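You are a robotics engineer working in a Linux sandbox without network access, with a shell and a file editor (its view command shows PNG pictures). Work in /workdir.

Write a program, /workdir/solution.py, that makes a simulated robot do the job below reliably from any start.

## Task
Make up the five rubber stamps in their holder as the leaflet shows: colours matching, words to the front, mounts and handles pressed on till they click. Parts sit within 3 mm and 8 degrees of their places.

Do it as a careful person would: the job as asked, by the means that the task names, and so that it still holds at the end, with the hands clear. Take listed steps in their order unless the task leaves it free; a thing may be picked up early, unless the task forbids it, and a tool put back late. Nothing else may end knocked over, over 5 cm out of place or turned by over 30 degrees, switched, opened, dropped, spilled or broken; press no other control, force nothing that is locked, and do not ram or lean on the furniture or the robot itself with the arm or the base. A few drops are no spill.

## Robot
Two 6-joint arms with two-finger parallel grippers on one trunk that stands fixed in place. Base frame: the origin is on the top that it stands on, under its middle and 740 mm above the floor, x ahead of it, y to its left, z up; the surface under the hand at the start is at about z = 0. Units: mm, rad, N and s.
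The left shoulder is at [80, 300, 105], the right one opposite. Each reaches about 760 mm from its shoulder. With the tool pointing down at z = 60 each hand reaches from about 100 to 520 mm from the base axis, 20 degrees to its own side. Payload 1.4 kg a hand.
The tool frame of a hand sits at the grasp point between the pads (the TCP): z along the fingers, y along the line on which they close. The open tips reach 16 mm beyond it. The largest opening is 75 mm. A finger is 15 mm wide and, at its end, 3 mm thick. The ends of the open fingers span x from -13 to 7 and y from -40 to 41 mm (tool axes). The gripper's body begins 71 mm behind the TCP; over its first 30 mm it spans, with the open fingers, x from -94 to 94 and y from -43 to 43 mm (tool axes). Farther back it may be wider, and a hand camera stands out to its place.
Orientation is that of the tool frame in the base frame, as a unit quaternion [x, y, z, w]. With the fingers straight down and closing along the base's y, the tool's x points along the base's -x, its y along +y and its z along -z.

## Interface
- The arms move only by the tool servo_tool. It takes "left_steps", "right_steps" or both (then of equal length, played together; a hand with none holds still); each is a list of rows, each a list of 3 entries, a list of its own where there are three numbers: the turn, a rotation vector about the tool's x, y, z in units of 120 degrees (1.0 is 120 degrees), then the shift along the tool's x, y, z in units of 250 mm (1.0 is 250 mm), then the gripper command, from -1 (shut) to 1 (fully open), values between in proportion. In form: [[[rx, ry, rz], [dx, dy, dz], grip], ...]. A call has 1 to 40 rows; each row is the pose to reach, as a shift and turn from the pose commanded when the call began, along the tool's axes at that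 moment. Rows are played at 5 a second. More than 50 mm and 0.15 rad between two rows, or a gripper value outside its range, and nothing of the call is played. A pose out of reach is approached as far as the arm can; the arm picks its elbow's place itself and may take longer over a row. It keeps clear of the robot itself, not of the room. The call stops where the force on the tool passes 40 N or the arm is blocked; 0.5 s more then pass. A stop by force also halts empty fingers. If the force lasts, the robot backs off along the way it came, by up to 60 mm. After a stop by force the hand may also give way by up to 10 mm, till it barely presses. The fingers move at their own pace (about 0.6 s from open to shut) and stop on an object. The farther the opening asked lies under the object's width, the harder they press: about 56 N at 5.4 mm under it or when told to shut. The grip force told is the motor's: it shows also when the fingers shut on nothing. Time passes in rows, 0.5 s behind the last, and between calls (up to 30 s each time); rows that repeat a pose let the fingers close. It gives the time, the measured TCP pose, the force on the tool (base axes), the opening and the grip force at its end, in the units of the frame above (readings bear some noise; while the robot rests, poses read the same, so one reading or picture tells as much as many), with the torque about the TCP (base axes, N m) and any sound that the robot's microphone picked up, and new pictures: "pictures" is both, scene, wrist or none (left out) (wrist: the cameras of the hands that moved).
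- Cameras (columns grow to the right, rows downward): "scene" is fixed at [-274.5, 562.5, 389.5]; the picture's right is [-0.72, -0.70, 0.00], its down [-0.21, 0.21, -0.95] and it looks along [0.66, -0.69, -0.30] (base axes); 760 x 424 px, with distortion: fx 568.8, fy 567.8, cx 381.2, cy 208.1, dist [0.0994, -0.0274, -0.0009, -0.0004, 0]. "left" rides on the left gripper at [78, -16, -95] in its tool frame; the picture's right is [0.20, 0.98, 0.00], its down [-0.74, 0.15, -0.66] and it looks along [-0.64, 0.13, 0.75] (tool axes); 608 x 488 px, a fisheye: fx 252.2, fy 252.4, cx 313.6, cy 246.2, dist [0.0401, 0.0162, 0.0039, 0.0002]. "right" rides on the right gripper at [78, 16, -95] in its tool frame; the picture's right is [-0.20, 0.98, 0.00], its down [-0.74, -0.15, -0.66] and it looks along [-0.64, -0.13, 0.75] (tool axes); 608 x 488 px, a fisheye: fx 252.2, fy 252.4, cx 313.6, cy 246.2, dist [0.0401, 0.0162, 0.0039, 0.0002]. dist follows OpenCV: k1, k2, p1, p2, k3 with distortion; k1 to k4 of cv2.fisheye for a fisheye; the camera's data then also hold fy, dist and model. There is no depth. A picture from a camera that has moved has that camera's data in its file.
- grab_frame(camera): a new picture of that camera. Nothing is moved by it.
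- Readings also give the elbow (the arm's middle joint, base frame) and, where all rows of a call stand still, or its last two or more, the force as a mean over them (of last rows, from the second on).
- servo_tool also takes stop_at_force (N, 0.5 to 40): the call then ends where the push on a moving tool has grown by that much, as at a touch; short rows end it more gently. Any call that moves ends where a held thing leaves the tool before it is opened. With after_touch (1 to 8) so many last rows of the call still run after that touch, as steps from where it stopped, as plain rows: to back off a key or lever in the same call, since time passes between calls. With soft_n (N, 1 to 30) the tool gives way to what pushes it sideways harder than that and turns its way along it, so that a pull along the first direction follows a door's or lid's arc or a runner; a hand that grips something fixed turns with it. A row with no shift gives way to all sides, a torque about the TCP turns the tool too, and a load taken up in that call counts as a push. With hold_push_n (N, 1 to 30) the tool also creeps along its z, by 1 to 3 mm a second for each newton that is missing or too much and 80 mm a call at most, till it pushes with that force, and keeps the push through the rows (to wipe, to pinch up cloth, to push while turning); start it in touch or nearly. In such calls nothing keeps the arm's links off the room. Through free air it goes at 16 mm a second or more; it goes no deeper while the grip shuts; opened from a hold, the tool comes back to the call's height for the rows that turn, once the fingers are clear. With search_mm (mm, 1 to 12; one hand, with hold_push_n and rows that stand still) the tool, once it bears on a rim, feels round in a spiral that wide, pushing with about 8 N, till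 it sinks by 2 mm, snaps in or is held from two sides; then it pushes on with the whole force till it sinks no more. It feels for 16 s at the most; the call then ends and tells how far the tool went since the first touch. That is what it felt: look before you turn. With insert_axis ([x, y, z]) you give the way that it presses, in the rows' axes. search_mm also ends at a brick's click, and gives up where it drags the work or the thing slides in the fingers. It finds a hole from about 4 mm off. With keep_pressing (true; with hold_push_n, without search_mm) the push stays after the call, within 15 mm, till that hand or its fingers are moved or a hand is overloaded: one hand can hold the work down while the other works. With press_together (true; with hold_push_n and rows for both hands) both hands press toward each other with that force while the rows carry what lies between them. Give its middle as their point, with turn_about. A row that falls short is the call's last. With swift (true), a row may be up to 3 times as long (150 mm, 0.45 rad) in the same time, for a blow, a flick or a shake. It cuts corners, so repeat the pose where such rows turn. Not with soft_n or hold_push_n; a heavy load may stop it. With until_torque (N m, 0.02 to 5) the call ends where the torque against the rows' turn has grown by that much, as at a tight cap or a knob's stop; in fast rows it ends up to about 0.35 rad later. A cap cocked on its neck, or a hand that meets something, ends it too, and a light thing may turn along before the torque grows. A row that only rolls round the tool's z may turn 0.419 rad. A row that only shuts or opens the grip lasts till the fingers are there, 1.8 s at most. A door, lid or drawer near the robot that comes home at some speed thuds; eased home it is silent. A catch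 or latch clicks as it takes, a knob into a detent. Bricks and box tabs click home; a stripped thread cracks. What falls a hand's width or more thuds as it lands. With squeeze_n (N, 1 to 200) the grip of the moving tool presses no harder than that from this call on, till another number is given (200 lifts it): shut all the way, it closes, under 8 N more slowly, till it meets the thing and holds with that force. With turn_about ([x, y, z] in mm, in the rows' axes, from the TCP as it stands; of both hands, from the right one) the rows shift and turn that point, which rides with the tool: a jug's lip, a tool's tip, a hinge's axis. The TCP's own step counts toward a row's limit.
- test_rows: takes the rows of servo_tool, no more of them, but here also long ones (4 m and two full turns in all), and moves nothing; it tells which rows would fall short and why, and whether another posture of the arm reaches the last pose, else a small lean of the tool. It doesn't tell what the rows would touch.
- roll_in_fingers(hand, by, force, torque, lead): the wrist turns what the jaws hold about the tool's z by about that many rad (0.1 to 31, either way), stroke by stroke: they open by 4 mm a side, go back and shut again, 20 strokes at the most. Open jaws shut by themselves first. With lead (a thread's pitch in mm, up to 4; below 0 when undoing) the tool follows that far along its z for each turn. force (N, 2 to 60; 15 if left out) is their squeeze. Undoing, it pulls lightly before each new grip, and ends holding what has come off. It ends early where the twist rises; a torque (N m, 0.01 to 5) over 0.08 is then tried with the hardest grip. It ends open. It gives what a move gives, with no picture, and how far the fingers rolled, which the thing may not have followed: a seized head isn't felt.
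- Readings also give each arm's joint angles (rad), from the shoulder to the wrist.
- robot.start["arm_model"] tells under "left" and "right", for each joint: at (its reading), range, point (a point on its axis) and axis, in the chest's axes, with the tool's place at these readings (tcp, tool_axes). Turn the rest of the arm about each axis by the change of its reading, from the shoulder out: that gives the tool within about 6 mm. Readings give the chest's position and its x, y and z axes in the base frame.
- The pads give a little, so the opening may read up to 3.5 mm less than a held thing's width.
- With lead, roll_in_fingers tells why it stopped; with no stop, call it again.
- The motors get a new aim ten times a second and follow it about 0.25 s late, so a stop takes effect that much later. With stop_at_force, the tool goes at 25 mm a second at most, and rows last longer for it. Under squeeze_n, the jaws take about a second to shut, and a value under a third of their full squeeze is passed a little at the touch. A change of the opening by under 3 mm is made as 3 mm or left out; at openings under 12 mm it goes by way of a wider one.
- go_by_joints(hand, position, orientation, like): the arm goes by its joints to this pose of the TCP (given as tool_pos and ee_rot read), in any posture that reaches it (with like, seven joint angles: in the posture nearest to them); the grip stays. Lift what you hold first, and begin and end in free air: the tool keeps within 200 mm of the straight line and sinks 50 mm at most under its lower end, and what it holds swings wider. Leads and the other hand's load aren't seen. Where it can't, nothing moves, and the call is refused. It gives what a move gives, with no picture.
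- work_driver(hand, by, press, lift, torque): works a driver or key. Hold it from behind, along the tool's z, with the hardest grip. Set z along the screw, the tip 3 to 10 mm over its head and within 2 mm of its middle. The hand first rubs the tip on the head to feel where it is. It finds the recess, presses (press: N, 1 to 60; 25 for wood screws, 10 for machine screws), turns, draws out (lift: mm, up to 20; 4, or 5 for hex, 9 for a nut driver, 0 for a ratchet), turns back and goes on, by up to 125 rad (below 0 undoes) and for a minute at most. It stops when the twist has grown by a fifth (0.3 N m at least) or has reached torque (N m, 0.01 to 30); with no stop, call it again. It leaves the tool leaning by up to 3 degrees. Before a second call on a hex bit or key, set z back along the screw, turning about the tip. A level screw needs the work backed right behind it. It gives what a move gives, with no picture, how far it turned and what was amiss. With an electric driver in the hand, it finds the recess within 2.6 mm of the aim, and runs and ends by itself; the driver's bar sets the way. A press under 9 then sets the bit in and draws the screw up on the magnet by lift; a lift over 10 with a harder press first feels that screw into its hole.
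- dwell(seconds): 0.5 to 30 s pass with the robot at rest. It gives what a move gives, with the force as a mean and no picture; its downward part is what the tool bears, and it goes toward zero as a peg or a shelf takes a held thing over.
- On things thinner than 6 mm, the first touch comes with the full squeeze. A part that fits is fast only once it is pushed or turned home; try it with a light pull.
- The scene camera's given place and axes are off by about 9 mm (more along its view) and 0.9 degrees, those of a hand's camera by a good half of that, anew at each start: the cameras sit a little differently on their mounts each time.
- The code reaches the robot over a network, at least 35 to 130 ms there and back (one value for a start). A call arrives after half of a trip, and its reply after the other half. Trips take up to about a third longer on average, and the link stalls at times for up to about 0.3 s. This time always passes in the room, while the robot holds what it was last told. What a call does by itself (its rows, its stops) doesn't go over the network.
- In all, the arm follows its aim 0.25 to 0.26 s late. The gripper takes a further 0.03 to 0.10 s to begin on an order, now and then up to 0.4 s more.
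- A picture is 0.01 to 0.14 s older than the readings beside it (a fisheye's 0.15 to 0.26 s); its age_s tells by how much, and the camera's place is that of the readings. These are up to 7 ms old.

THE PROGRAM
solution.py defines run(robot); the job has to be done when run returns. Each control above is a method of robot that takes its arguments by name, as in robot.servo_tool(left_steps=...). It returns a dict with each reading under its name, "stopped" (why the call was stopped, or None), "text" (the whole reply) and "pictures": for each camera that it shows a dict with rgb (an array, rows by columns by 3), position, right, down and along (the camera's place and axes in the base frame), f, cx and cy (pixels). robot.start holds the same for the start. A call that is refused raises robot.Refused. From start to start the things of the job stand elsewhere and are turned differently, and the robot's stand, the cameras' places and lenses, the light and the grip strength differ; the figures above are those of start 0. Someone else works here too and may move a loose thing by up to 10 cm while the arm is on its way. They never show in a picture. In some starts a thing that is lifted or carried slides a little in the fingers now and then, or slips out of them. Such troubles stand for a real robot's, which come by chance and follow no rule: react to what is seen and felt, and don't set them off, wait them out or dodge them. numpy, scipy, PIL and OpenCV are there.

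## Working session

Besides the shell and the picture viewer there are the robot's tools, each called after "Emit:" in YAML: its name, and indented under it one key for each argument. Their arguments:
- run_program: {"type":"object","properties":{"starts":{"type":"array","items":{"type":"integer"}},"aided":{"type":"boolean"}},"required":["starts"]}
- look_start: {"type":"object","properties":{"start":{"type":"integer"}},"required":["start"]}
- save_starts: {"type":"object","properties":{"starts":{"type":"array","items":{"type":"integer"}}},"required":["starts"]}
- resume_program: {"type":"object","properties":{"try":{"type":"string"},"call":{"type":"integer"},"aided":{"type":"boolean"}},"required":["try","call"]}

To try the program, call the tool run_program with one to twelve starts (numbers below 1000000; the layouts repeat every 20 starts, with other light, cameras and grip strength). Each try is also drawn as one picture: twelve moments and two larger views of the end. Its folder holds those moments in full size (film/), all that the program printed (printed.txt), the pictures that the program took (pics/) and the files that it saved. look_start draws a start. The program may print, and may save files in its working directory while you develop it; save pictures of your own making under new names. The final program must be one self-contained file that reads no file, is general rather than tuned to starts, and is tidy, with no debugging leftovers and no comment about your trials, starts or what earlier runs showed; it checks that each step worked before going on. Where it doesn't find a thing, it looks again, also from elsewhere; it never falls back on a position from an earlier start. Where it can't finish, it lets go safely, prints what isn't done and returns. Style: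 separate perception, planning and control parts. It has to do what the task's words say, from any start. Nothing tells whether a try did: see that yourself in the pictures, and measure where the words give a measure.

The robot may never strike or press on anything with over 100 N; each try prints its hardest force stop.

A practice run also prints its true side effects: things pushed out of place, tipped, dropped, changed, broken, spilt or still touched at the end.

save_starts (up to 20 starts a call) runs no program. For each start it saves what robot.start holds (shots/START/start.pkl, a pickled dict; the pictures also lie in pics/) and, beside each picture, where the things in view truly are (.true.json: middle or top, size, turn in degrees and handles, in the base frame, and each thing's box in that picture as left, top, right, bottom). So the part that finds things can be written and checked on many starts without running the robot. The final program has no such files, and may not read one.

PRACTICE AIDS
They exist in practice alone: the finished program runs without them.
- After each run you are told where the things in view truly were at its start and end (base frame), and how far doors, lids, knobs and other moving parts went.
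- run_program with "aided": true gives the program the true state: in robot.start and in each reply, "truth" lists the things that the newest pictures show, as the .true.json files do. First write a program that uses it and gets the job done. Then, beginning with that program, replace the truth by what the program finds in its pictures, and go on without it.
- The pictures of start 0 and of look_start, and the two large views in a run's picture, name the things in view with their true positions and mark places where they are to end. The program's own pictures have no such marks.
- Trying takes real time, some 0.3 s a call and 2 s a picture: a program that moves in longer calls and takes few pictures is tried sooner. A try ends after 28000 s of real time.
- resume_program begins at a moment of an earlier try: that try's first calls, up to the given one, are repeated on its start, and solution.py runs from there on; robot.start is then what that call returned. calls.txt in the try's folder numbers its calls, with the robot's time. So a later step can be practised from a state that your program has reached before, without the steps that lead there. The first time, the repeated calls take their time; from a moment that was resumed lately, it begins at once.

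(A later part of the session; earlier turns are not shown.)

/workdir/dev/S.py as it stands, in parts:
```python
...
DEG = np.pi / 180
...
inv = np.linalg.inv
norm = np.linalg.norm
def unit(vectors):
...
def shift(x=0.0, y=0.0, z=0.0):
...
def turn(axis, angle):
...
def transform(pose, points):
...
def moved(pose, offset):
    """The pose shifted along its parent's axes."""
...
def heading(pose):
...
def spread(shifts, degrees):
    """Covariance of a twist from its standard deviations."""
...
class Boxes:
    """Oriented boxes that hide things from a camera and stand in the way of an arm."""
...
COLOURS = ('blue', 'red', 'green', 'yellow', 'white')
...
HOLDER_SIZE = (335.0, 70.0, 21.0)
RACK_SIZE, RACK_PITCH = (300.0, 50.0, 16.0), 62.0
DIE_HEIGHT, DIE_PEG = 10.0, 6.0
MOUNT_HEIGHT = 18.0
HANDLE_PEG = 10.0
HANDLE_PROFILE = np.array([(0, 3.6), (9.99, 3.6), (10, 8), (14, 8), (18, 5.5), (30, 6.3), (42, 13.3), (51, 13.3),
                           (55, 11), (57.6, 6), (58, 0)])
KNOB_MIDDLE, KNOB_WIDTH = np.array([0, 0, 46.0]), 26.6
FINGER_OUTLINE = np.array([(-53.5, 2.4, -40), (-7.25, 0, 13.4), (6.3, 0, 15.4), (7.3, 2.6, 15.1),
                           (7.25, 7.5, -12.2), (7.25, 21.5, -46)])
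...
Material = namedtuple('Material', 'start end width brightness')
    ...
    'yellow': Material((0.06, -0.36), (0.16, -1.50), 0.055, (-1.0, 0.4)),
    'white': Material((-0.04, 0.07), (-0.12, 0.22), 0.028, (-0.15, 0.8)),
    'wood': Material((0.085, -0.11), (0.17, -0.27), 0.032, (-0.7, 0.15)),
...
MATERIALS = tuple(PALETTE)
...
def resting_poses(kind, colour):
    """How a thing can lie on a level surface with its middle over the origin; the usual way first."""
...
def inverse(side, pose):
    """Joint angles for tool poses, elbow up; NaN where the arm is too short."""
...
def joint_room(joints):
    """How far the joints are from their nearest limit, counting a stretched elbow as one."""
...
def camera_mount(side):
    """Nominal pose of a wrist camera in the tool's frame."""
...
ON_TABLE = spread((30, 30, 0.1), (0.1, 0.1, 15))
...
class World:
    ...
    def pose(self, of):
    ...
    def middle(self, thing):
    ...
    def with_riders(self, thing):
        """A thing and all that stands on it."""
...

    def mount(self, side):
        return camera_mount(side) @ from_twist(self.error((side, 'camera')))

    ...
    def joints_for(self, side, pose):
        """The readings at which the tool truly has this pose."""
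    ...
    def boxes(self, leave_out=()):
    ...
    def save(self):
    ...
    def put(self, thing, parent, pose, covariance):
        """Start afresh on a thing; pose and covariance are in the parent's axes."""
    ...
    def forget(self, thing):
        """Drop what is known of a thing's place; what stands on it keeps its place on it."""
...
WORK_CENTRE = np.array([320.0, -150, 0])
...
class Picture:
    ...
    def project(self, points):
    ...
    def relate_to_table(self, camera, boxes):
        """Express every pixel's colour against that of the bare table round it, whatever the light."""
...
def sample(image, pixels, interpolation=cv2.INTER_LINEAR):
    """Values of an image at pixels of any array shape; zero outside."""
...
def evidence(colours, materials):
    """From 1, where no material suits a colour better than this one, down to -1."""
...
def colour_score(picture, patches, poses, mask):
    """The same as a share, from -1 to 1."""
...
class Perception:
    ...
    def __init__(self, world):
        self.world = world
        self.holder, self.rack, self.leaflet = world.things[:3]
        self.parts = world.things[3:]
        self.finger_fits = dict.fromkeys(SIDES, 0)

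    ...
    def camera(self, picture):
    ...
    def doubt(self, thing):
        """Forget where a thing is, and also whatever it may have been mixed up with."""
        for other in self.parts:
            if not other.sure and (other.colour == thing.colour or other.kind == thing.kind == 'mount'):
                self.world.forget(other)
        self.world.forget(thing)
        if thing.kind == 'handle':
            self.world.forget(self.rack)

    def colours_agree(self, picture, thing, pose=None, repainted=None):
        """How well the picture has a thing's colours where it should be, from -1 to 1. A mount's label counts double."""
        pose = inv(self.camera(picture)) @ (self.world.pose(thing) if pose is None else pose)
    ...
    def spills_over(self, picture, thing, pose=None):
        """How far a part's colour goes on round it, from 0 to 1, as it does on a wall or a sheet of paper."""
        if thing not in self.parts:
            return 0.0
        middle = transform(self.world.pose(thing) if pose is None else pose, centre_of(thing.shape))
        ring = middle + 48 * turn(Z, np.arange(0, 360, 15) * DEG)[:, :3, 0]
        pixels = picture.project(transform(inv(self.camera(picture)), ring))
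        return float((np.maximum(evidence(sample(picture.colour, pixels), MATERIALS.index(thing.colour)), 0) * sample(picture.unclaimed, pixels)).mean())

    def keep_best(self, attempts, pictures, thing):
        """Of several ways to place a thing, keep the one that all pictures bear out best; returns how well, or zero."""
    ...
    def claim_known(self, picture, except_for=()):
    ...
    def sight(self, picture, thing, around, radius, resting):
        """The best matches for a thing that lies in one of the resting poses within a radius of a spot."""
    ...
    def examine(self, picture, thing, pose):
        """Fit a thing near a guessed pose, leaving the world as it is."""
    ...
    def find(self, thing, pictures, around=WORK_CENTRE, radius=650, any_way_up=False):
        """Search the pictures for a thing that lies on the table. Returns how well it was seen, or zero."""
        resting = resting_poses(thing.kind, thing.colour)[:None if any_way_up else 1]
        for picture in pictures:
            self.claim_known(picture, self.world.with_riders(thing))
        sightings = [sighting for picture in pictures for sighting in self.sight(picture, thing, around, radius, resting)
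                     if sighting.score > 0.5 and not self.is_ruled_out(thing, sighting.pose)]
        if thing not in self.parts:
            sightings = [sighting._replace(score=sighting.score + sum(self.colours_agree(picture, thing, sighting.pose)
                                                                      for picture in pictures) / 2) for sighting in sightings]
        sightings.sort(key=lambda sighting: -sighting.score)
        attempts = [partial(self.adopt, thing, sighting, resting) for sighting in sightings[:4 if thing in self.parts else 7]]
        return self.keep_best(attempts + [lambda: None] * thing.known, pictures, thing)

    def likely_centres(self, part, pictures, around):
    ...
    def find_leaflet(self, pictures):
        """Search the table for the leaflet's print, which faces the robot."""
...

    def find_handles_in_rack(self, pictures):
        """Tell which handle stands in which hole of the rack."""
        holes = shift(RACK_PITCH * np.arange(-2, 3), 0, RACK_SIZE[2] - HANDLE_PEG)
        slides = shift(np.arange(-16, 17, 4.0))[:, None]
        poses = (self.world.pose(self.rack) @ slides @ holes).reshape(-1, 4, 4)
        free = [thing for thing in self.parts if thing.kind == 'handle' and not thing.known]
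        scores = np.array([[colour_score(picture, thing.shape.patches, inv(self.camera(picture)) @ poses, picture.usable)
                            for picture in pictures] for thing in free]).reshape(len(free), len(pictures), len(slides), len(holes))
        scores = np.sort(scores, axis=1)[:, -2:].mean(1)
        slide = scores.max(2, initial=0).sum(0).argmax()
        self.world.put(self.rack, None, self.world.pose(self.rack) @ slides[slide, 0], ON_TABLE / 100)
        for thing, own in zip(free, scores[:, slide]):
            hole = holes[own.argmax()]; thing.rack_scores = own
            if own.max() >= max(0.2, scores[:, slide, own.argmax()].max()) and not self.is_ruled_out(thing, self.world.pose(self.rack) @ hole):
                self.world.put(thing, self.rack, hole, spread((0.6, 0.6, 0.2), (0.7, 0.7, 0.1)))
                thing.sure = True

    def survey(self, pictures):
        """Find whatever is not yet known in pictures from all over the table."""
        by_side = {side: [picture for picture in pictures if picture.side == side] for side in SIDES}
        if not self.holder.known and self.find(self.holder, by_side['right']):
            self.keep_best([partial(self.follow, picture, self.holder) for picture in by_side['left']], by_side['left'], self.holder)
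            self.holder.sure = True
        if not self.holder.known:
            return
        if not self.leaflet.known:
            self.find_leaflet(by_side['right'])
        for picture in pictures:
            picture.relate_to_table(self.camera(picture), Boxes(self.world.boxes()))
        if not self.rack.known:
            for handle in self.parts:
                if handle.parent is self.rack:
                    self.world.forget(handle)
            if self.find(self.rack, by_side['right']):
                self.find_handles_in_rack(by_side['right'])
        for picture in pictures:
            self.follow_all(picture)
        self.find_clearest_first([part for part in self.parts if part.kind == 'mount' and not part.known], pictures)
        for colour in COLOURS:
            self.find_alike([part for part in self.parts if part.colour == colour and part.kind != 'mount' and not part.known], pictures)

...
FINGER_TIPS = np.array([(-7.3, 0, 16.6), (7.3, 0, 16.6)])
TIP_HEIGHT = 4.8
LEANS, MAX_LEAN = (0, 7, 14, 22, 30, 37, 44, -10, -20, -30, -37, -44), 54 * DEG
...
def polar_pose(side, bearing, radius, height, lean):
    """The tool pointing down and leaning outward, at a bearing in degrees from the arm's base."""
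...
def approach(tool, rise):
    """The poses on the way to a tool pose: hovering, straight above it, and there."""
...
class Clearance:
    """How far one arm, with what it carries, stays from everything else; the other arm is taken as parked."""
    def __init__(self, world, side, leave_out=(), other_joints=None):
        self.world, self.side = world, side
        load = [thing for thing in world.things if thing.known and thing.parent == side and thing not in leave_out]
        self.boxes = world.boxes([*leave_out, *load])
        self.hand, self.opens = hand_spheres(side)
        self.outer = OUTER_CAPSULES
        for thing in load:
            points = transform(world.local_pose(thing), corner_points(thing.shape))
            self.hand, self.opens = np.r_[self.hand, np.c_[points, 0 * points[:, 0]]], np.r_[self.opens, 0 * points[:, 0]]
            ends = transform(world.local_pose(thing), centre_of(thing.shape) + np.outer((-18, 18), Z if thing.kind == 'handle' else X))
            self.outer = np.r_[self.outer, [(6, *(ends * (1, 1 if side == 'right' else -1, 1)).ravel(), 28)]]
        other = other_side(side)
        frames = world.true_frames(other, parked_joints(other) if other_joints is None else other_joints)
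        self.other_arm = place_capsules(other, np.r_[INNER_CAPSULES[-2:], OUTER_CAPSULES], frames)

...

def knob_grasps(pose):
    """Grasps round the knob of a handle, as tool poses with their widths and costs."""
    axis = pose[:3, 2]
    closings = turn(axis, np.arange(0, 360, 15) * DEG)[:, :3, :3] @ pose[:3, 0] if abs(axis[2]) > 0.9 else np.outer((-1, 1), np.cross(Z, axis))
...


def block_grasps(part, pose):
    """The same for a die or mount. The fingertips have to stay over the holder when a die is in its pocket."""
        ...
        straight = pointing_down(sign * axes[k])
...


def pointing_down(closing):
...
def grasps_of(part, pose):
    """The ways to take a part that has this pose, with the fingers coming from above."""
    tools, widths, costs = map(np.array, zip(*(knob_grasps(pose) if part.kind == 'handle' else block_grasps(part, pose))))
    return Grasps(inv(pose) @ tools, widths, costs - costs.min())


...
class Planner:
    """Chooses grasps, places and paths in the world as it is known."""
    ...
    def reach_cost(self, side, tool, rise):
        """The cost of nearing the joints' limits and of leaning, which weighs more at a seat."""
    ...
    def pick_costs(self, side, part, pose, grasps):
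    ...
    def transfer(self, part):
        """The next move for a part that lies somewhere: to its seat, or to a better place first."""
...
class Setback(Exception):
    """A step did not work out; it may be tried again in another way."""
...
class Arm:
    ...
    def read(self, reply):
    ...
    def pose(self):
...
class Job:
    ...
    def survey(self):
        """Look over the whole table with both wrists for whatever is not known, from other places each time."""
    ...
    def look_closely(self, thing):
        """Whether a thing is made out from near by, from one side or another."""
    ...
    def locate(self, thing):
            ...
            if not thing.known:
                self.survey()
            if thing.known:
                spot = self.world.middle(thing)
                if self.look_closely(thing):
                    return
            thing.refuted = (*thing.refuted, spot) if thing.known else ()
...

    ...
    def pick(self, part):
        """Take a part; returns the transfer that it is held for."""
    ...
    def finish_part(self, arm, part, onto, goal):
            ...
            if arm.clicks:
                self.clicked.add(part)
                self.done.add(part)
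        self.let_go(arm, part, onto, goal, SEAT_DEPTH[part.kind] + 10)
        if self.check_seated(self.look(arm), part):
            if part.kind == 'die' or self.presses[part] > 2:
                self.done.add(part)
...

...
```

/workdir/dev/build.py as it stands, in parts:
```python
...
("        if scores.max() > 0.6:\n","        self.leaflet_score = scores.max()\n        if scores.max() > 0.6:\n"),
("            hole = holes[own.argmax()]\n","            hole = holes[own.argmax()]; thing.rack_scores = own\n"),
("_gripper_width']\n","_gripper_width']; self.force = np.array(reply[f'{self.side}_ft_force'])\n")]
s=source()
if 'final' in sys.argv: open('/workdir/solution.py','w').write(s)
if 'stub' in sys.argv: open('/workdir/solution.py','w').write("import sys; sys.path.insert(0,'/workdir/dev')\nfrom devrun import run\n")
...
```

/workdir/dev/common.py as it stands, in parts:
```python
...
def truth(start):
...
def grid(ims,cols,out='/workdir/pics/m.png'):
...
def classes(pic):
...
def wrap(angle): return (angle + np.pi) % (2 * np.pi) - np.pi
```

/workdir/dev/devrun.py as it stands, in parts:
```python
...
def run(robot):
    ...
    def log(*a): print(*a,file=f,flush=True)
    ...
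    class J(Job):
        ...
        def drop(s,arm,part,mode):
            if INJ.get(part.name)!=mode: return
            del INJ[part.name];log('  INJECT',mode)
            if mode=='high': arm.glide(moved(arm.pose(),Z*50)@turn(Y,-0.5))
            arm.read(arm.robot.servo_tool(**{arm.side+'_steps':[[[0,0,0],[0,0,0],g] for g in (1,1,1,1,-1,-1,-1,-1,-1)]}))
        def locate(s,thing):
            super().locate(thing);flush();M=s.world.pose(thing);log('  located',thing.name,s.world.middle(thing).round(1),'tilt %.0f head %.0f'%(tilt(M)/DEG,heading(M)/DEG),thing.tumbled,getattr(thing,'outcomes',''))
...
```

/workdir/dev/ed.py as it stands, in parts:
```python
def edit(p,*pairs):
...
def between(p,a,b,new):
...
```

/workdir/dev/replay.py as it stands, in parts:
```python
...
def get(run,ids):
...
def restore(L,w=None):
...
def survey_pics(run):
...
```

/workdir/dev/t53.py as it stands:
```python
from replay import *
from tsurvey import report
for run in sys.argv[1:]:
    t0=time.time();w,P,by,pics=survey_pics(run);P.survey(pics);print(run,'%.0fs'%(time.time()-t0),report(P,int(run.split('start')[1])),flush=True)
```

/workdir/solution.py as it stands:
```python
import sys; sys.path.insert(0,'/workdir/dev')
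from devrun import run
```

View /workdir/pics/m.png

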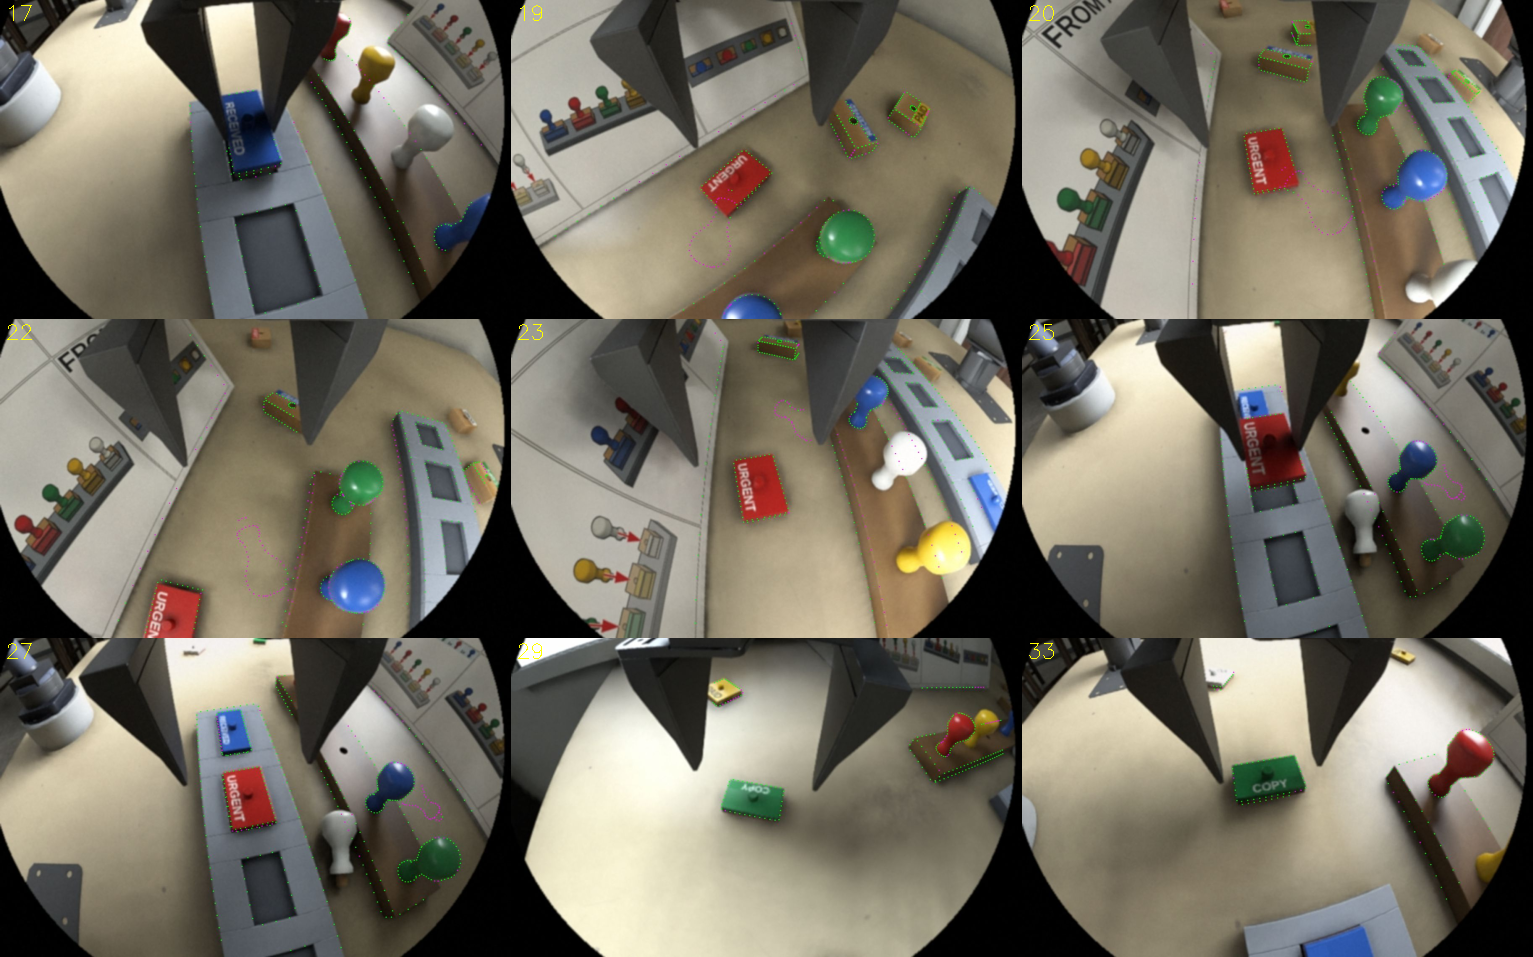

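```bash
cd /workdir/dev && export OMP_NUM_THREADS=1 && cat ed.py tsurvey.py && python - <<'E'
from ed import *
edit('b_shapes',("RACK_SIZE, RACK_PITCH = (300.0, 50.0, 16.0), 62.0\n","RACK_SIZE = (300.0, 50.0, 16.0)\n"),
("HANDLE_PEG = 10.0\n","HANDLE_PEG = 10.0\nRACK_HOLES = shift(62.0 * np.arange(-2, 3), 0, RACK_SIZE[2] - HANDLE_PEG)\n"))
between('f_perception',"    def find_handles_in_rack(self, pictures):","    def survey(self, pictures):",'''    def rows_of_knobs(self, pictures):
        """The poses of the rack at which handles of the most colours are seen over its holes."""
        step, own = 5.0, [MATERIALS.index(colour) for colour in COLOURS[:4]]
        offsets = np.arange(-500, 501, step)
        spots = np.dstack(np.meshgrid(WORK_CENTRE[0] + offsets, WORK_CENTRE[1] + offsets, 0.0))
        seen = np.zeros(spots.shape[:2] + (len(own),), np.float32)
        for picture in pictures:
            pixels = picture.project(transform(inv(self.camera(picture)), spots + Z * np.reshape((22, 40, 54), (-1, 1, 1, 1))))
            seen += np.maximum(evidence(sample(picture.colour, pixels)[..., None, :], own).mean(0), 0) * sample(picture.usable, pixels).min(0)[..., None]
        seen, turns = np.sqrt(cv2.blur(seen, (3, 3))), turn(Z, np.arange(0, 180, 2) * DEG)
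        scores = np.array([np.max([cv2.warpAffine(seen, np.c_[np.eye(2), -hole[:2, 3] / step], seen.shape[:2]) for hole in holes], 0).sum(-1)
                           for holes in turns[:, None] @ RACK_HOLES])
        poses, floor = [], 0.8 * scores.max()
        while len(poses) < 3 and scores.max() > floor:
            angle, row, column = np.unravel_index(scores.argmax(), scores.shape)
            poses.append(moved(turns[angle], spots[row, column]))
            scores[:, norm(spots - spots[row, column], axis=-1) < 40] = 0
        return poses

    def stand_in_rack(self, handle, hole):
        self.world.put(handle, self.rack, hole, spread((0.6, 0.6, 0.2), (0.7, 0.7, 0.1)))

    def fill_rack(self, pose, pictures):
        """Enter the rack in a pose, and in its holes the handles that their colours give away."""
        free = [part for part in self.parts if part.kind == 'handle' and (part.parent is self.rack or not part.known)]
        self.world.put(self.rack, None, pose, ON_TABLE / 40)
        for handle in free:
            self.world.forget(handle)
        for handle in sorted(free, key=lambda handle: handle.colour == 'white'):
            holes = np.reshape(self.world.free_holes(), (-1, 4, 4))
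            scores = [colour_score(picture, handle.shape.patches, inv(self.camera(picture)) @ pose @ holes, picture.usable) for picture in pictures]
            scores = np.sort(scores, axis=0)[-2:].mean(0)
            if scores.max() > 0.2:
                self.stand_in_rack(handle, holes[scores.argmax()])
                handle.sure = handle.colour != 'white'

    def find_rack(self, pictures):
        """Search for the rack by its own looks and, as glare may wash it out, by the knobs over it."""
        before, poses = self.world.save(), self.rows_of_knobs(pictures)
        if self.find(self.rack, pictures):
            poses.append(self.world.pose(self.rack))
        self.world.restore(before)
        self.rack.sure = self.keep_best([partial(self.fill_rack, pose, pictures) for pose in poses], pictures, self.rack) > 0

''')
edit('f_perception',("""        if not self.rack.known:
            for handle in self.parts:
                if handle.parent is self.rack:
                    self.world.forget(handle)
            if self.find(self.rack, by_side['right']):
                self.find_handles_in_rack(by_side['right'])
""","""        if not self.rack.sure:
            self.find_rack(by_side['right'])
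"""),
("""        if thing.kind == 'handle':
            self.world.forget(self.rack)
""","""        if thing.kind == 'handle':
            self.rack.sure = False
"""),
("""        return self.keep_best(attempts + [lambda: None] * thing.known, pictures, thing)
""","""        if thing.kind == 'handle':
            attempts += [partial(self.stand_in_rack, thing, hole) for hole in self.world.free_holes()
                         if norm((self.world.pose(self.rack) @ hole)[:2, 3] - around[:2]) < radius]
        return self.keep_best(attempts + [lambda: None] * thing.known, pictures, thing)
"""),
("""        self.holder, self.rack, self.leaflet = world.things[:3]
        self.parts = world.things[3:]
""","""        self.holder, self.rack, self.leaflet, *self.parts = world.things
"""))
edit('d_world',("""    def mount(self, side):""","""    def free_holes(self):
        \"\"\"The poses in the rack at which no handle is known to stand.\"\"\"
        rack = self.things[1]
        taken = np.array([handle.anchor[0, 3] for handle in self.with_riders(rack)[1:]])
        return [hole for hole in RACK_HOLES if rack.known and (np.abs(taken - hole[0, 3]) > 1).all()]

    def mount(self, side):"""))
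edit('g_planning',("""        self.boxes = world.boxes([*leave_out, *load])
""","""        self.boxes, rack = world.boxes([*leave_out, *load]), world.things[1]
        # Until a handle has been seen from near by, it may yet stand in any free hole of the rack.
        for handle in [thing for thing in world.things if thing.kind == 'handle' and thing.parent is None and not thing.sure][:1]:
            self.boxes += [(world.pose(rack) @ hole @ box, half) for hole in world.free_holes() for box, half in handle.shape.boxes]
"""))
edit('i_job',("""                self.clicked.add(part)
                self.done.add(part)
""","""                self.clicked.add(part)
                self.done.add(part)
            elif self.presses[part] < 3:
                raise Setback('it does not click')
"""),("""        self.survey()
        for kinds in""","""        self.survey()
        for part in self.parts:
            if part.kind == 'handle' and part.known and not part.sure:
                self.look_closely(part)
        for kinds in"""))
s=open('build.py').read().replace('''("            hole = holes[own.argmax()]\\n","            hole = holes[own.argmax()]; thing.rack_scores = own\\n"),\n''','')
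open('build.py','w').write(s)
E
python build.py && cat > t70.py <<'E'
from replay import *
from tsurvey import report
for run in sys.argv[1:]:
    w,P,by,pics=survey_pics(run);r=[p for p in pics if p.side=='right'];st=int(run.split('start')[1]);tr=truth(st)
    P.find(by['holder'],r);P.find_leaflet(r)
    for p in pics: p.relate_to_table(P.camera(p),Boxes(w.boxes()))
    t0=time.time();ps=P.rows_of_knobs(r);t1=time.time();P.find_rack(r);t2=time.time()
    e=lambda p:(lambda d:'(%.0f %.0f %.0f)'%(d[0,3],d[1,3],wrap(2*heading(d))/2/DEG))(inv(tr['rack'])@p)
    a=[c[0]+str(int(by[c+' handle'].anchor[0,3]/62)) for c in COLOURS if by[c+' handle'].known];oc=by['rack'].outcomes;o={}
    for c in COLOURS:
        t=by[c+' handle']
        if not t.known: P.find(t,pics);o[c]=(t.outcomes,t.parent and t.parent.name,t.known and (w.middle(t)[:2]-(tr[t.name][:2,3] if t.name in tr else tr['lying'][1][:2])).round())
    print(run,'%.1f %.1f'%(t1-t0,t2-t1),*map(e,ps),oc,by['rack'].known and e(w.pose(by['rack'])),*a,o,flush=True)
E
timeout 570 python t70.py 026_start71 026_start65 024_start51 026_start67 024_start46
```

```text
def edit(p,*pairs):
    p=p if p.startswith('/') else '/workdir/src/'+p.replace('.py','')+'.py';s=open(p).read()
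    for a,b in pairs:
        assert s.count(a)==1,(p,a,s.count(a))
        s=s.replace(a,b)
    open(p,'w').write(s)
def between(p,a,b,new):
    p=p if p.startswith('/') else '/workdir/src/'+p.replace('.py','')+'.py';s=open(p).read()
    assert s.count(a)==1,(a,s.count(a));i=s.index(a);j=s.index(b,i)
    open(p,'w').write(s[:i]+new+s[j:])
from common import *
def report(P,s,verbose=False):
    w=P.world;tr=truth(s);out=[]
    for t in w.things:
        if t.kind=='leaflet': out.append('leaflet %.2f %s %.0f'%(P.leaflet_score,transform(w.pose(t),[0,96.5,0])[:2].round(),heading(w.pose(t))/DEG) if t.known else 'NO LEAFLET');continue
        if not t.known: out.append(t.name+' MISSING %s'%getattr(t,'outcomes',''));continue
        M=w.pose(t)
        if t.name in tr: d=norm(M[:2,3]-tr[t.name][:2,3]);a=wrap(heading(M)-heading(tr[t.name]))/DEG
        elif t.kind=='handle' and tr.get('lying',[0])[0]==t.colour: d=norm(transform(M,[0,0,29])[:2]-tr['lying'][1][:2]);a=0
        else: continue
        if t.kind=='handle':a=0
        if t.kind=='rack':a=wrap(2*a*DEG)/2/DEG
        if d>5 or abs(a)>5 or verbose: out.append('%s %s d%.0f a%.0f'%(t.name,getattr(t,'outcomes',''),d,a))
    return '; '.join(out)
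if __name__=='__main__':
  for s in map(int,sys.argv[1:]):
    t0=time.time();L=pickle.load(open(f'/workdir/runs/009_start{s}/log.pkl','rb'));P=Perception(new_world(s))
    pics=[P.take(h,p,r[h+'_gripper_width']) for h,r,p in L];P.survey(pics)
    print(s,'%.0fs'%(time.time()-t0),P.finger_fits,report(P,s,len(sys.argv)<3))
026_start71 0.5 5.7 (-1 3 0) (64 -2 0) [30, 29, 6, -16, -19, 46, -11] (0 1 -1) b-1 r2 g-2 y1 w0 {}
026_start65 0.4 5.7 (-1 -2 -1) [160, 101, 83, 157, 118, 95, 145] (-1 -1 -0) b-1 r2 g-2 y1 {'white': ([18, -6, -36, 33, 110], 'rack', array([-2.,  1.]))}
024_start51 0.4 5.9 (-1 3 0) (64 -2 0) [55, 114, 104, -15, -24, -60] (0 -0 -1) b-1 r2 g-2 y1 w0 {}
026_start67 0.4 6.4 (-59 -2 -1) (2 1 1) [13, 154, 11, 129, 157, 52, -3] (1 -2 0) b-1 r2 y1 w0 {'green': ([166, 163, 221, 164, -71], None, array([-4., -3.]))}
024_start46 0.4 6.4 (1 1 1) [207, 204, 205, 205, 204, 120, 103] (1 -1 -0) b-1 r2 g-2 y1 w0 {}
```

```bash
cd /workdir/dev && export OMP_NUM_THREADS=1 && cat > t71.py <<'E'
from replay import *
L=get('026_start71',[171])[171];w,P,by=restore(L);t=by['white handle'];t.sure=True;pl=Planner(w);pose=w.pose(t);g=grasps_of(t,pose)
print(w.pose(by['rack'])[:3,3],w.pose(by['holder'])[:3,3],w.middle(t),w.pose(t)[:3,2])
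for gap in (14,10,6,4):
    S.PICK_GAP=gap
    for side in SIDES:
        c=pl.pick_costs(side,t,pose,g);tools=pose@g.hold;ok=np.isfinite(pl.reach_cost(side,tools,14))
        cl=Clearance(w,side,[t]);r=[cl.at(w.joints_for(side,p),np.minimum(o,75))[0] for p,o in zip(approach(tools[ok],14),(75,26.6+gap,26.6+gap))] if ok.any() else [[0]]*3
        print(gap,side,np.isfinite(c).sum(),ok.sum(),np.max(r,1),np.min(r,0).max())
E
timeout 570 python t71.py
```

```text
[ 352.2  -139.06   -0.  ] [ 247.22 -222.93   -0.11] [ 309.89 -221.71   11.68] [0.26 0.95 0.16]
14 left 0 6 [14.24  5.99 -6.33] -6.33009075075102
14 right 0 30 [12.44  8.23 -4.7 ] -4.699574865689346
10 left 0 6 [14.24  5.99 -6.22] -6.221458400163954
10 right 0 30 [12.44  9.3  -4.3 ] -4.299880100577525
6 left 0 6 [14.24  5.99 -4.64] -4.639581427460541
6 right 0 30 [12.44  9.3  -4.24] -4.243496389877061
4 left 0 6 [14.24  5.99 -4.02] -4.015775458092207
4 right 0 30 [12.44  9.3  -3.86] -3.860362441970153
```

```bash
cd /workdir/dev && export OMP_NUM_THREADS=1 && cat > t71.py <<'E'
from replay import *
L=get('026_start71',[171])[171];w,P,by=restore(L);t=by['white handle'];t.sure=True;pl=Planner(w);pose=w.pose(t)
axis=pose[:3,2];flat=unit(axis*(1,1,0))
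for name,closing,z,width in (('collar',np.cross(Z,flat),13,16),('neck',np.cross(Z,flat),22,12),('ends',flat,29,58)):
  for tip in (4.8,7):
    tools=[]
    for sign,lean in product((-1,1),LEANS):
        tool=moved(pointing_down(sign*closing)@turn(Y,-lean*DEG)@shift(z=-11),transform(pose,[0,0,z]));tools.append(moved(tool,Z*(tip-transform(tool,FINGER_TIPS)[:,2].min())))
    tools=np.array(tools);g=Grasps(inv(pose)@tools,np.full(len(tools),width),np.zeros(len(tools)))
    for side in SIDES[1:]:
        c=pl.pick_costs(side,t,pose,g);ok=np.isfinite(pl.reach_cost(side,tools,14))
        cl=Clearance(w,side,[t]);r=[cl.at(w.joints_for(side,p),np.minimum(o,75))[0] for p,o in zip(approach(tools[ok],14),(75,width+14,width+14))] if ok.any() else [[0]]*3
        print(name,tip,side,np.isfinite(c).sum(),ok.sum(),np.max(r,1),np.min(r,0).max())
E
timeout 570 python t71.py
```

```text
collar 4.8 right 0 18 [8.37 6.02 2.61] 1.4248527845156218
collar 7 right 1 18 [9.25 6.94 2.71] 2.7053830363164817
neck 4.8 right 1 17 [9.31 7.25 3.19] 3.0722386983443357
neck 7 right 2 17 [10.65  8.8   3.19] 3.0724692711455646
ends 4.8 right 0 9 [29.52  8.41  0.91] 0.9126379537218554
ends 7 right 0 9 [31.72 10.45  1.16] 1.162957378834335
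```

```bash
cd /workdir/dev && export OMP_NUM_THREADS=1 && python - <<'E'
from ed import *
between('g_planning',"def knob_grasps(pose):","def block_grasps(",'''def handle_grasps(pose):
    """Grasps round the knob of a handle or, where room is short, its neck: tool poses with their widths and costs."""
    axis = pose[:3, 2]
    ways = [(KNOB_MIDDLE, KNOB_WIDTH, lean, back, cost) for lean in LEANS for back, cost in ((7, 0), (12, 6))]
    if abs(axis[2]) > 0.9:
        closings = turn(axis, np.arange(0, 360, 15) * DEG)[:, :3, :3] @ pose[:3, 0]
    else:
        closings = np.outer((-1, 1), np.cross(Z, axis))
        ways += [(NECK_MIDDLE, NECK_WIDTH, lean, back, 30) for lean in LEANS if abs(lean) < 25 for back in (11, 13)]
    for closing, (middle, width, lean, back, cost) in product(unit(closings), ways):
        tool = moved(pointing_down(closing) @ turn(Y, -lean * DEG) @ shift(z=-back), transform(pose, middle))
        yield moved(tool, Z * max(TIP_HEIGHT - transform(tool, FINGER_TIPS)[:, 2].min(), 0)), width, cost + 20 * closing[2] ** 2


''')
edit('g_planning',("knob_grasps(pose) if","handle_grasps(pose) if"))
edit('b_shapes',("KNOB_MIDDLE, KNOB_WIDTH = np.array([0, 0, 46.0]), 26.6\n","KNOB_MIDDLE, KNOB_WIDTH = 46.0 * Z, 26.6\nNECK_MIDDLE, NECK_WIDTH = 21.0 * Z, 14.5\n"))
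E
python build.py; cat > t71.py <<'E'
from replay import *
L=get('026_start71',[171])[171];w,P,by=restore(L);t=by['white handle'];t.sure=True;pl=Planner(w);t0=time.time();r=pl.transfer(t);print(r,time.time()-t0)
E
python t71.py; cd ../runs; nohup sh -c "cd ../dev; python t53.py $(ls -d 026_* 024_* 023_* | grep -v 'start2$\|start13$' | tr '\n' ' ')" > /tmp/t53.txt 2>&1 &
```

```text
Transfer(side='right', hold=array([[ -0.33,  -0.  ,   0.94, -12.15],
       [ -0.  ,   1.  ,   0.  ,  -0.  ],
       [ -0.94,   0.  ,  -0.33,  24.89],
       [  0.  ,   0.  ,   0.  ,   1.  ]]), width=np.float64(14.5), onto=None, goal=array([[  -0.16,   -0.  ,   -0.99,  158.61],
       [   0.  ,   -1.  ,    0.  , -112.  ],
       [  -0.99,    0.  ,    0.16,    6.66],
       [   0.  ,    0.  ,    0.  ,    1.  ]]), cost=np.float64(55.557435143846455)) 0.688340425491333
```

```bash
cd /workdir/dev && python - <<'E'
from ed import *
edit('/workdir/dev/devrun.py',("""            if INJ.get(part.name)!=mode: return
""","""            if mode=='lift' and INJ.get(part.name)=='holder' or mode=='pick' and INJ.get(part.name) in ('rack','self'):
                m=INJ.pop(part.name);t={'holder':s.holder,'rack':s.rack,'self':part}[m];log('  INJECT',m);P=s.world.pose(t)
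                t.anchor=t.anchor@shift(45,-20 if m=='holder' else 25,0)@turn(Z,0.12);return
            if INJ.get(part.name)!=mode: return
"""),("""        def locate(s,thing):""","""        def pick(s,part):
            s.drop(None,part,'pick');return super().pick(part)
        def locate(s,thing):"""))
E
sleep 560; cat /tmp/t53.txt | cut -c1-260
```

```text
023_start10 63s leaflet 2.96 [ 638. -117.] -89; green die [87, 91, 91, 95] d2 a179; yellow die [68, 55, 68, 67] d2 a-90
023_start12 66s leaflet 2.22 [489. 113.] -43; white die MISSING [-19, -8, -22, -38]
023_start15 56s leaflet 2.39 [499.  95.] -44; white die [8, -6, -24, -1] d8 a1
023_start16 52s leaflet 2.63 [562. -21.] -47; blue die [110, 109, 109, 114] d8 a-1; yellow die [148, 141, 141, 140] d6 a-0
023_start17 65s leaflet 2.84 [ 637. -233.] -90; white mount [108, 119, 112, 109] d5 a5
023_start3 60s leaflet 2.97 [ 590. -178.] -88; blue die [147, 147, 148, 148] d7 a-0
023_start4 52s leaflet 3.03 [ 633. -234.] -91
023_start5 60s leaflet 3.14 [ 625. -135.] -89
023_start6 57s leaflet 3.00 [ 579. -170.] -87
```

```bash
sleep 570; tail -n +10 /tmp/t53.txt | cut -c1-260
```

```text
023_start9 61s leaflet 2.97 [ 567. -213.] -88; red die [145, 146, 148, 146] d8 a1; green die [183, 180, 183, 181] d10 a-0; yellow die [71, 66, 68, 62] d10 a0; red mount [106, 106, 107, 106] d5 a1
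024_start42 66s leaflet 2.49 [540.  74.] -45
024_start44 67s leaflet 2.90 [ 633. -234.] -90
024_start46 67s leaflet 2.92 [ 571. -177.] -90; blue die [159, 161, 158, 159] d6 a0
024_start49 65s leaflet 3.03 [ 567. -214.] -88; red die [130, 131, 138, 127] d6 a0; green die [178, 176, 178, 177] d8 a-0; yellow die [50, 71, 68, 65] d8 a0
024_start51 69s leaflet 3.14 [ 585. -182.] -90; yellow die [49, 49, 49, 38] d13 a179
024_start53 67s leaflet 2.44 [471.  72.] -45; white die [28, 28, -33, -27] d6 a-1
024_start54 79s holder [-190, 355, 354, -157, -72, 359, 4] d12 a-1; rack [205, 203, 13, 75, 63, 206, 205] d14 a-0; leaflet 3.07 [ 622. -212.] -90; red die [149, 151, 153, 151] d6 a0; green die [62, 58, 58, 4] d10 a1; white die [147, 146, 147, 157] d9 a0; blue 
024_start57 76s leaflet 2.81 [ 636. -231.] -90; white die [136, 126, 128, 130] d5 a0
```

```bash
cd /workdir/dev && export OMP_NUM_THREADS=1 && cat > t72.py <<'E'
from zoom import *
ims=[]
for a in sys.argv[1:]:
    run,name=a.split(':');w,P,by,pics=survey_pics(run);r=[p for p in pics if p.side=='right'];l=[p for p in pics if p.side=='left'];tr=truth(int(run.split('start')[1]));t=by[name]
    P.find(by['holder'],r);P.keep_best([partial(P.follow,p,P.holder) for p in l],l,P.holder);P.find_leaflet(r)
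    for p in pics: p.relate_to_table(P.camera(p),Boxes(w.boxes()))
    n=0
    for i,p in enumerate(pics):
        c=p.project(transform(inv(P.camera(p)),tr[name][:3,3]+9*Z)).astype(int)
        if not (30<c[1]<350 and 40<c[0]<570 and p.usable[c[1],c[0]]) or n>=4: continue
        n+=1;sl=np.s_[c[1]-30:c[1]+30,c[0]-40:c[0]+40];P.claim_known(p,[t])
        print(run,i,'%.2f %.2f'%(P.colours_agree(p,t,tr[name]),P.examine(p,t,tr[name]).score),p.colour[c[1]-3:c[1]+3,c[0]-3:c[0]+3].mean((0,1)),[(round(s.score,2),norm(s.pose[:2,3]-tr[name][:2,3]).round()) for s in P.sight(p,t,WORK_CENTRE,650,resting_poses(t.kind,t.colour)[:1])])
        ims+=[cv2.resize(x,None,fx=4,fy=4,interpolation=0) for x in (p.rgb[sl][::-1,::-1,::-1].astype('u1'),classes(p)[::-1,::-1][sl][::-1,::-1])]
grid(ims,4)
E
timeout 570 python t72.py '023_start12:white die' '023_start15:white die'; tail -n +19 /tmp/t53.txt | cut -c1-260
```

```text
023_start12 2 0.08 1.00 [-0.11  0.25  0.23] [(0.88, np.float64(138.0)), (0.79, np.float64(109.0)), (0.67, np.float64(73.0)), (0.28, np.float64(274.0))]
023_start12 3 0.63 1.62 [-0.1   0.2   0.24] [(1.55, np.float64(395.0)), (0.84, np.float64(239.0)), (0.76, np.float64(208.0)), (0.71, np.float64(267.0))]
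023_start12 4 -0.09 0.67 [-0.12  0.24  0.28] [(1.06, np.float64(274.0)), (0.99, np.float64(271.0)), (0.68, np.float64(264.0)), (0.6, np.float64(247.0))]
023_start12 10 0.45 1.31 [-0.09  0.19  0.28] [(1.0, np.float64(275.0)), (1.02, np.float64(509.0)), (1.04, np.float64(375.0)), (0.8, np.float64(244.0))]
023_start15 10 0.41 1.59 [-0.06  0.12  0.1 ] [(1.37, np.float64(416.0)), (1.67, np.float64(9.0)), (0.98, np.float64(281.0)), (-0.05, np.float64(226.0))]
026_start63 59s leaflet 3.03 [ 593. -182.] -89; blue die [98, 99, 99, 99] d6 a0; yellow die [148, 150, 142, 113] d4 a91
```

View /workdir/pics/m.png

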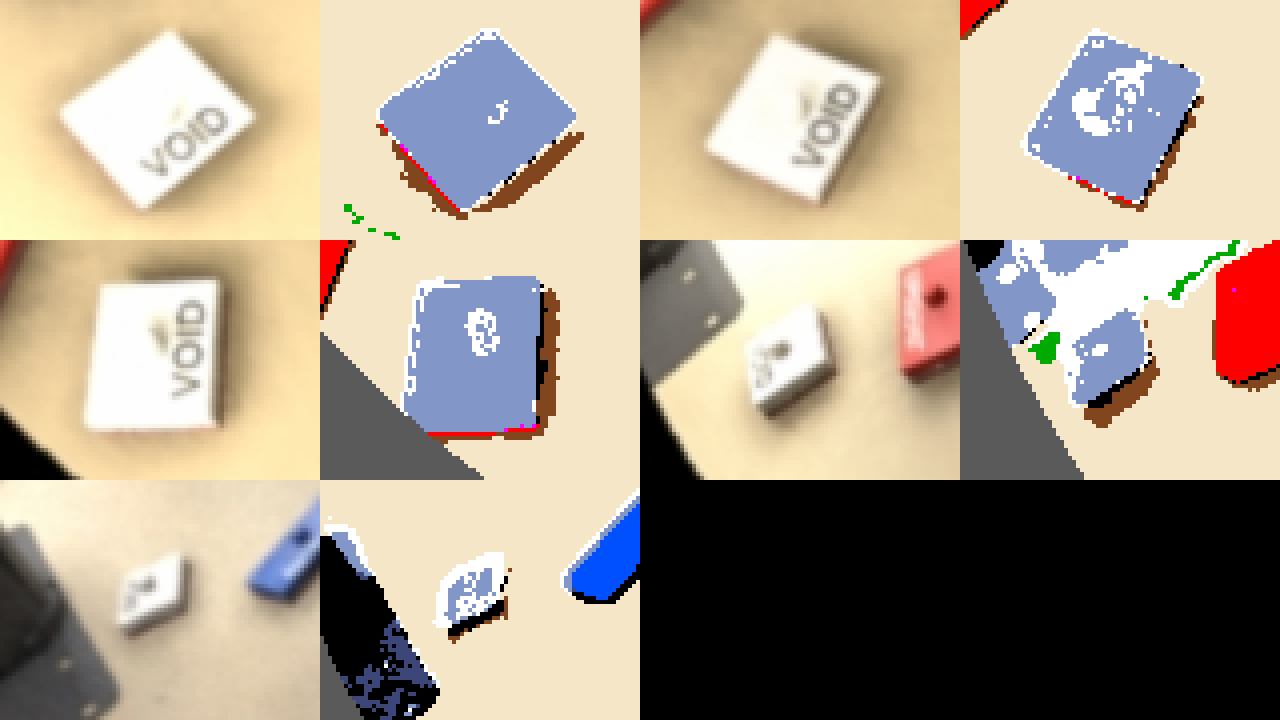

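```bash
cd /workdir/dev && export OMP_NUM_THREADS=1 && sleep 200; tail -n +19 /tmp/t53.txt | cut -c1-260; pkill -f t53.py; python - <<'E'
from ed import *
edit('b_shapes',("'white': Material((-0.04, 0.07), (-0.12, 0.22), 0.028, (-0.15, 0.8)),","'white': Material((-0.04, 0.07), (-0.135, 0.28), 0.03, (-0.15, 0.8)),"))
edit('f_perception',("""        if thing not in self.parts:
            sightings = [sighting._replace(score=sighting.score + sum(self.colours_agree(picture, thing, sighting.pose)
                                                                      for picture in pictures) / 2) for sighting in sightings]
        sightings.sort(key=lambda sighting: -sighting.score)
""","""        weight = 0.2 if thing in self.parts else 0.5
        sightings.sort(key=lambda sighting: -sighting.score - weight * sum(self.colours_agree(picture, thing, sighting.pose) for picture in pictures))
"""))
E
python build.py; timeout 300 python t53.py 023_start12 023_start15 026_start71 | cut -c1-260; echo '{"83":{"blue die":"hover","green mount":"holder","red handle":"rack"},"84":{"red die":"high","yellow mount":"hover","white handle":"high"},"86":{"white die":"holder","white mount":"high","blue handle":"hover"},"87":{"yellow die":"self","red mount":"self","yellow handle":"holder"},"89":{"green die":"hover","blue mount":"high","green handle":"lift"},"93":{"white die":"high","white mount":"hover","red handle":"hover"}}' > inject.json
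```

```text
026_start63 59s leaflet 3.03 [ 593. -182.] -89; blue die [98, 99, 99, 99] d6 a0; yellow die [148, 150, 142, 113] d4 a91
026_start65 82s leaflet 3.09 [ 624. -135.] -90; red die [106, 111, 91, 98] d6 a-1; yellow die [9, 9] d6 a-0
026_start66 65s leaflet 2.80 [ 571. -176.] -90; blue die [136, 139, 138, -40] d7 a1
026_start67 66s leaflet 2.83 [ 635. -232.] -90; green die [121, 106, 108, 124] d7 a2; yellow die [57, 59, 59, 58] d6 a90
023_start12 63s leaflet 2.22 [490. 114.] -43
023_start15 74s leaflet 2.40 [499.  94.] -44; white die MISSING [-18, -25, -47, -32]
026_start71 66s leaflet 3.04 [ 585. -181.] -89; blue die [148, 147, 144, 144] d6 a0; yellow die [78, 89, 72, 73] d8 a-0
```

```bash
cd /workdir/dev && export OMP_NUM_THREADS=1 && cat > t73.py <<'E'
from zoom import *
import matplotlib
w,P,by,pics=survey_pics('023_start15');print(truth(15)['white die'][:2,3],ARM_BASE)
E
cat > t73.py <<'E'
from zoom import *
w,P,by,pics=survey_pics('023_start15');print(truth(15)['white die'][:2,3],ARM_BASE)
xs=np.arange(-250,800,5.);ys=np.arange(-750,600,5.);sp=np.dstack(np.meshgrid(xs,ys,10.));p=pics[0]
ims=[]
def cover(views):
    n=np.zeros(sp.shape[:2])
    for side,v in views:
        p=pics[0 if side=='left' else 8];pose=polar_pose(side,*v)
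        if joint_room(inverse(side,pose))<.01: print('unreach',side,v);continue
        cam=pose@camera_mount(side);q=transform(inv(cam),sp);n+=sample(cv2.erode(p.usable,np.ones((25,25))),p.project(q))*(norm(q,axis=-1)<480)
    im=cv2.applyColorMap((np.minimum(n,4)*60).astype('u1'),cv2.COLORMAP_VIRIDIS)
    for s in range(20):
        for k,m in truth(s).items():
            if k!='lying' and ('die' in k or 'mount' in k): cv2.circle(im,(int((m[0,3]+250)/5),int((m[1,3]+750)/5)),1,(0,0,255),-1)
    for b in ARM_BASE.values(): cv2.circle(im,(int((b[0]+250)/5),int((b[1]+750)/5)),8,(255,255,255),1)
    return cv2.resize(im[::-1],None,fx=2,fy=2,interpolation=0)
for o,r,u in SURVEY_CHANGES[:2]: ims.append(cover([(s,(b+o,R+r,h+u,l)) for s in SIDES for b,R,h,l in SURVEY[s]]))
V={'left': [(5, 170, 195, 22), (-30, 170, 195, 22), (-65, 170, 195, 22), (-100, 170, 195, 22), (-135, 170, 195, 22),(-60, 190, 260, 38), (10, 190, 260, 38),(-40,170,150,0),(-110,170,150,0)],'right':SURVEY['right']}
ims.append(cover([(s,v) for s in SIDES for v in V[s]]))
for h in (130,150,170,195):
  print(h,[round(float(joint_room(inverse('left',polar_pose('left',-60,170,h,l)))),2) for l in (-10,0,5,10,15,22)])
grid(ims,3)
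E
python t73.py
```

```text
[129. 241.] {'left': array([ 60., 300., 105.]), 'right': array([  60., -300.,  105.])}
unreach left (-151, 240, 195, 22)
130 [0.07, 0.17, 0.23, 0.28, 0.33, 0.41]
150 [-0.01, 0.1, 0.15, 0.2, 0.26, 0.34]
170 [-0.09, 0.02, 0.07, 0.13, 0.19, 0.27]
195 [-0.19, -0.08, -0.02, 0.04, 0.1, 0.18]
```

View /workdir/pics/m.png

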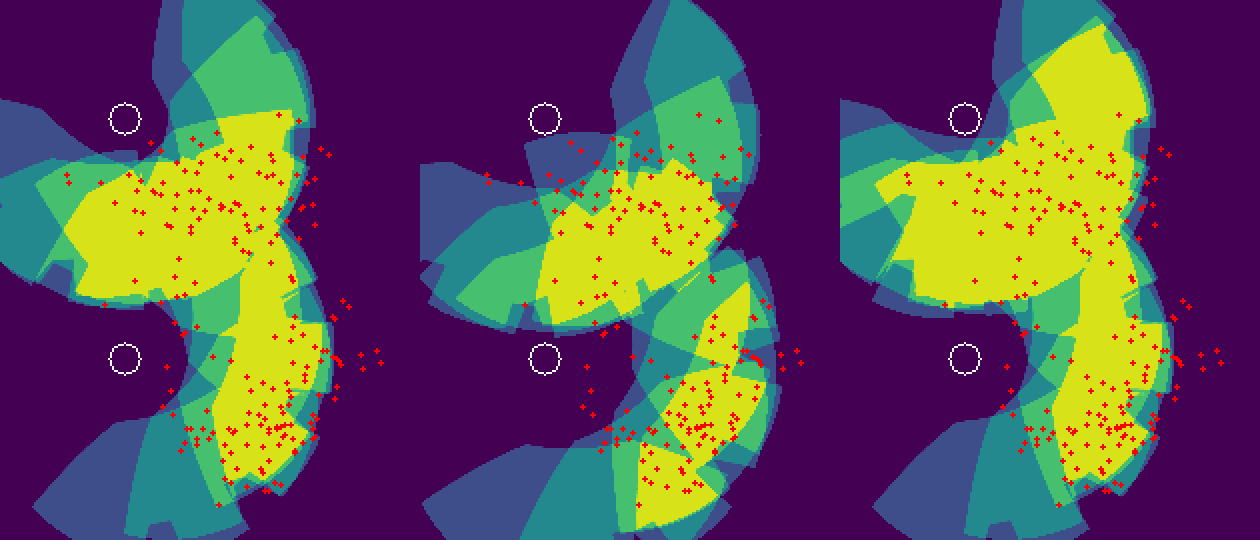

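```bash
cd /workdir/dev && export OMP_NUM_THREADS=1 && python - <<'E'
s=open('t73.py').read();s=s[:s.index('for o,r,u in')]+'''
for ex in ([(-35,170,135,-5),(-105,170,135,-5)],[(-35,150,135,0),(-105,150,135,0)],[(-35,130,140,5),(-105,130,140,5)]):
    V={'left':SURVEY['left']+ex,'right':SURVEY['right']+[(b+70,*r) for b,*r in ex]}
    ims.append(cover([(s,v) for s in SIDES for v in V[s]]))
    for s in SIDES:
        j=np.array([inverse(s,polar_pose(s,*v)) for v in V[s][-2:]]);print(s,joint_room(j),Clearance(w,s).at(j,75),j[0])
grid(ims,3)
''';open('t73.py','w').write(s)
E
python t73.py
```

```text
[129. 241.] {'left': array([ 60., 300., 105.]), 'right': array([  60., -300.,  105.])}
left [0.1 0.1] (array([948., 948.]), array([53.93, -8.04]), array([122.91, 122.91])) [-0.61 -0.14  1.94  1.43  1.57 -0.  ]
right [0.1 0.1] (array([948., 948.]), array([53.93, 53.93]), array([122.91, 122.91])) [ 0.61 -0.14  1.94  1.43  1.57  0.  ]
left [0.13 0.13] (array([948., 948.]), array([40.59, 15.97]), array([123.5, 123.5])) [-0.61 -0.3   2.04  1.4   1.57 -0.  ]
right [0.13 0.13] (array([948., 948.]), array([40.59, 40.59]), array([123.5, 123.5])) [ 0.61 -0.3   2.04  1.4   1.57  0.  ]
left [0.13 0.13] (array([948., 948.]), array([30.78, 30.78]), array([127.91, 127.91])) [-0.61 -0.45  2.1   1.41  1.57 -0.  ]
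right [0.13 0.13] (array([948., 948.]), array([30.78, 30.78]), array([127.91, 127.91])) [ 0.61 -0.45  2.1   1.41  1.57  0.  ]
```

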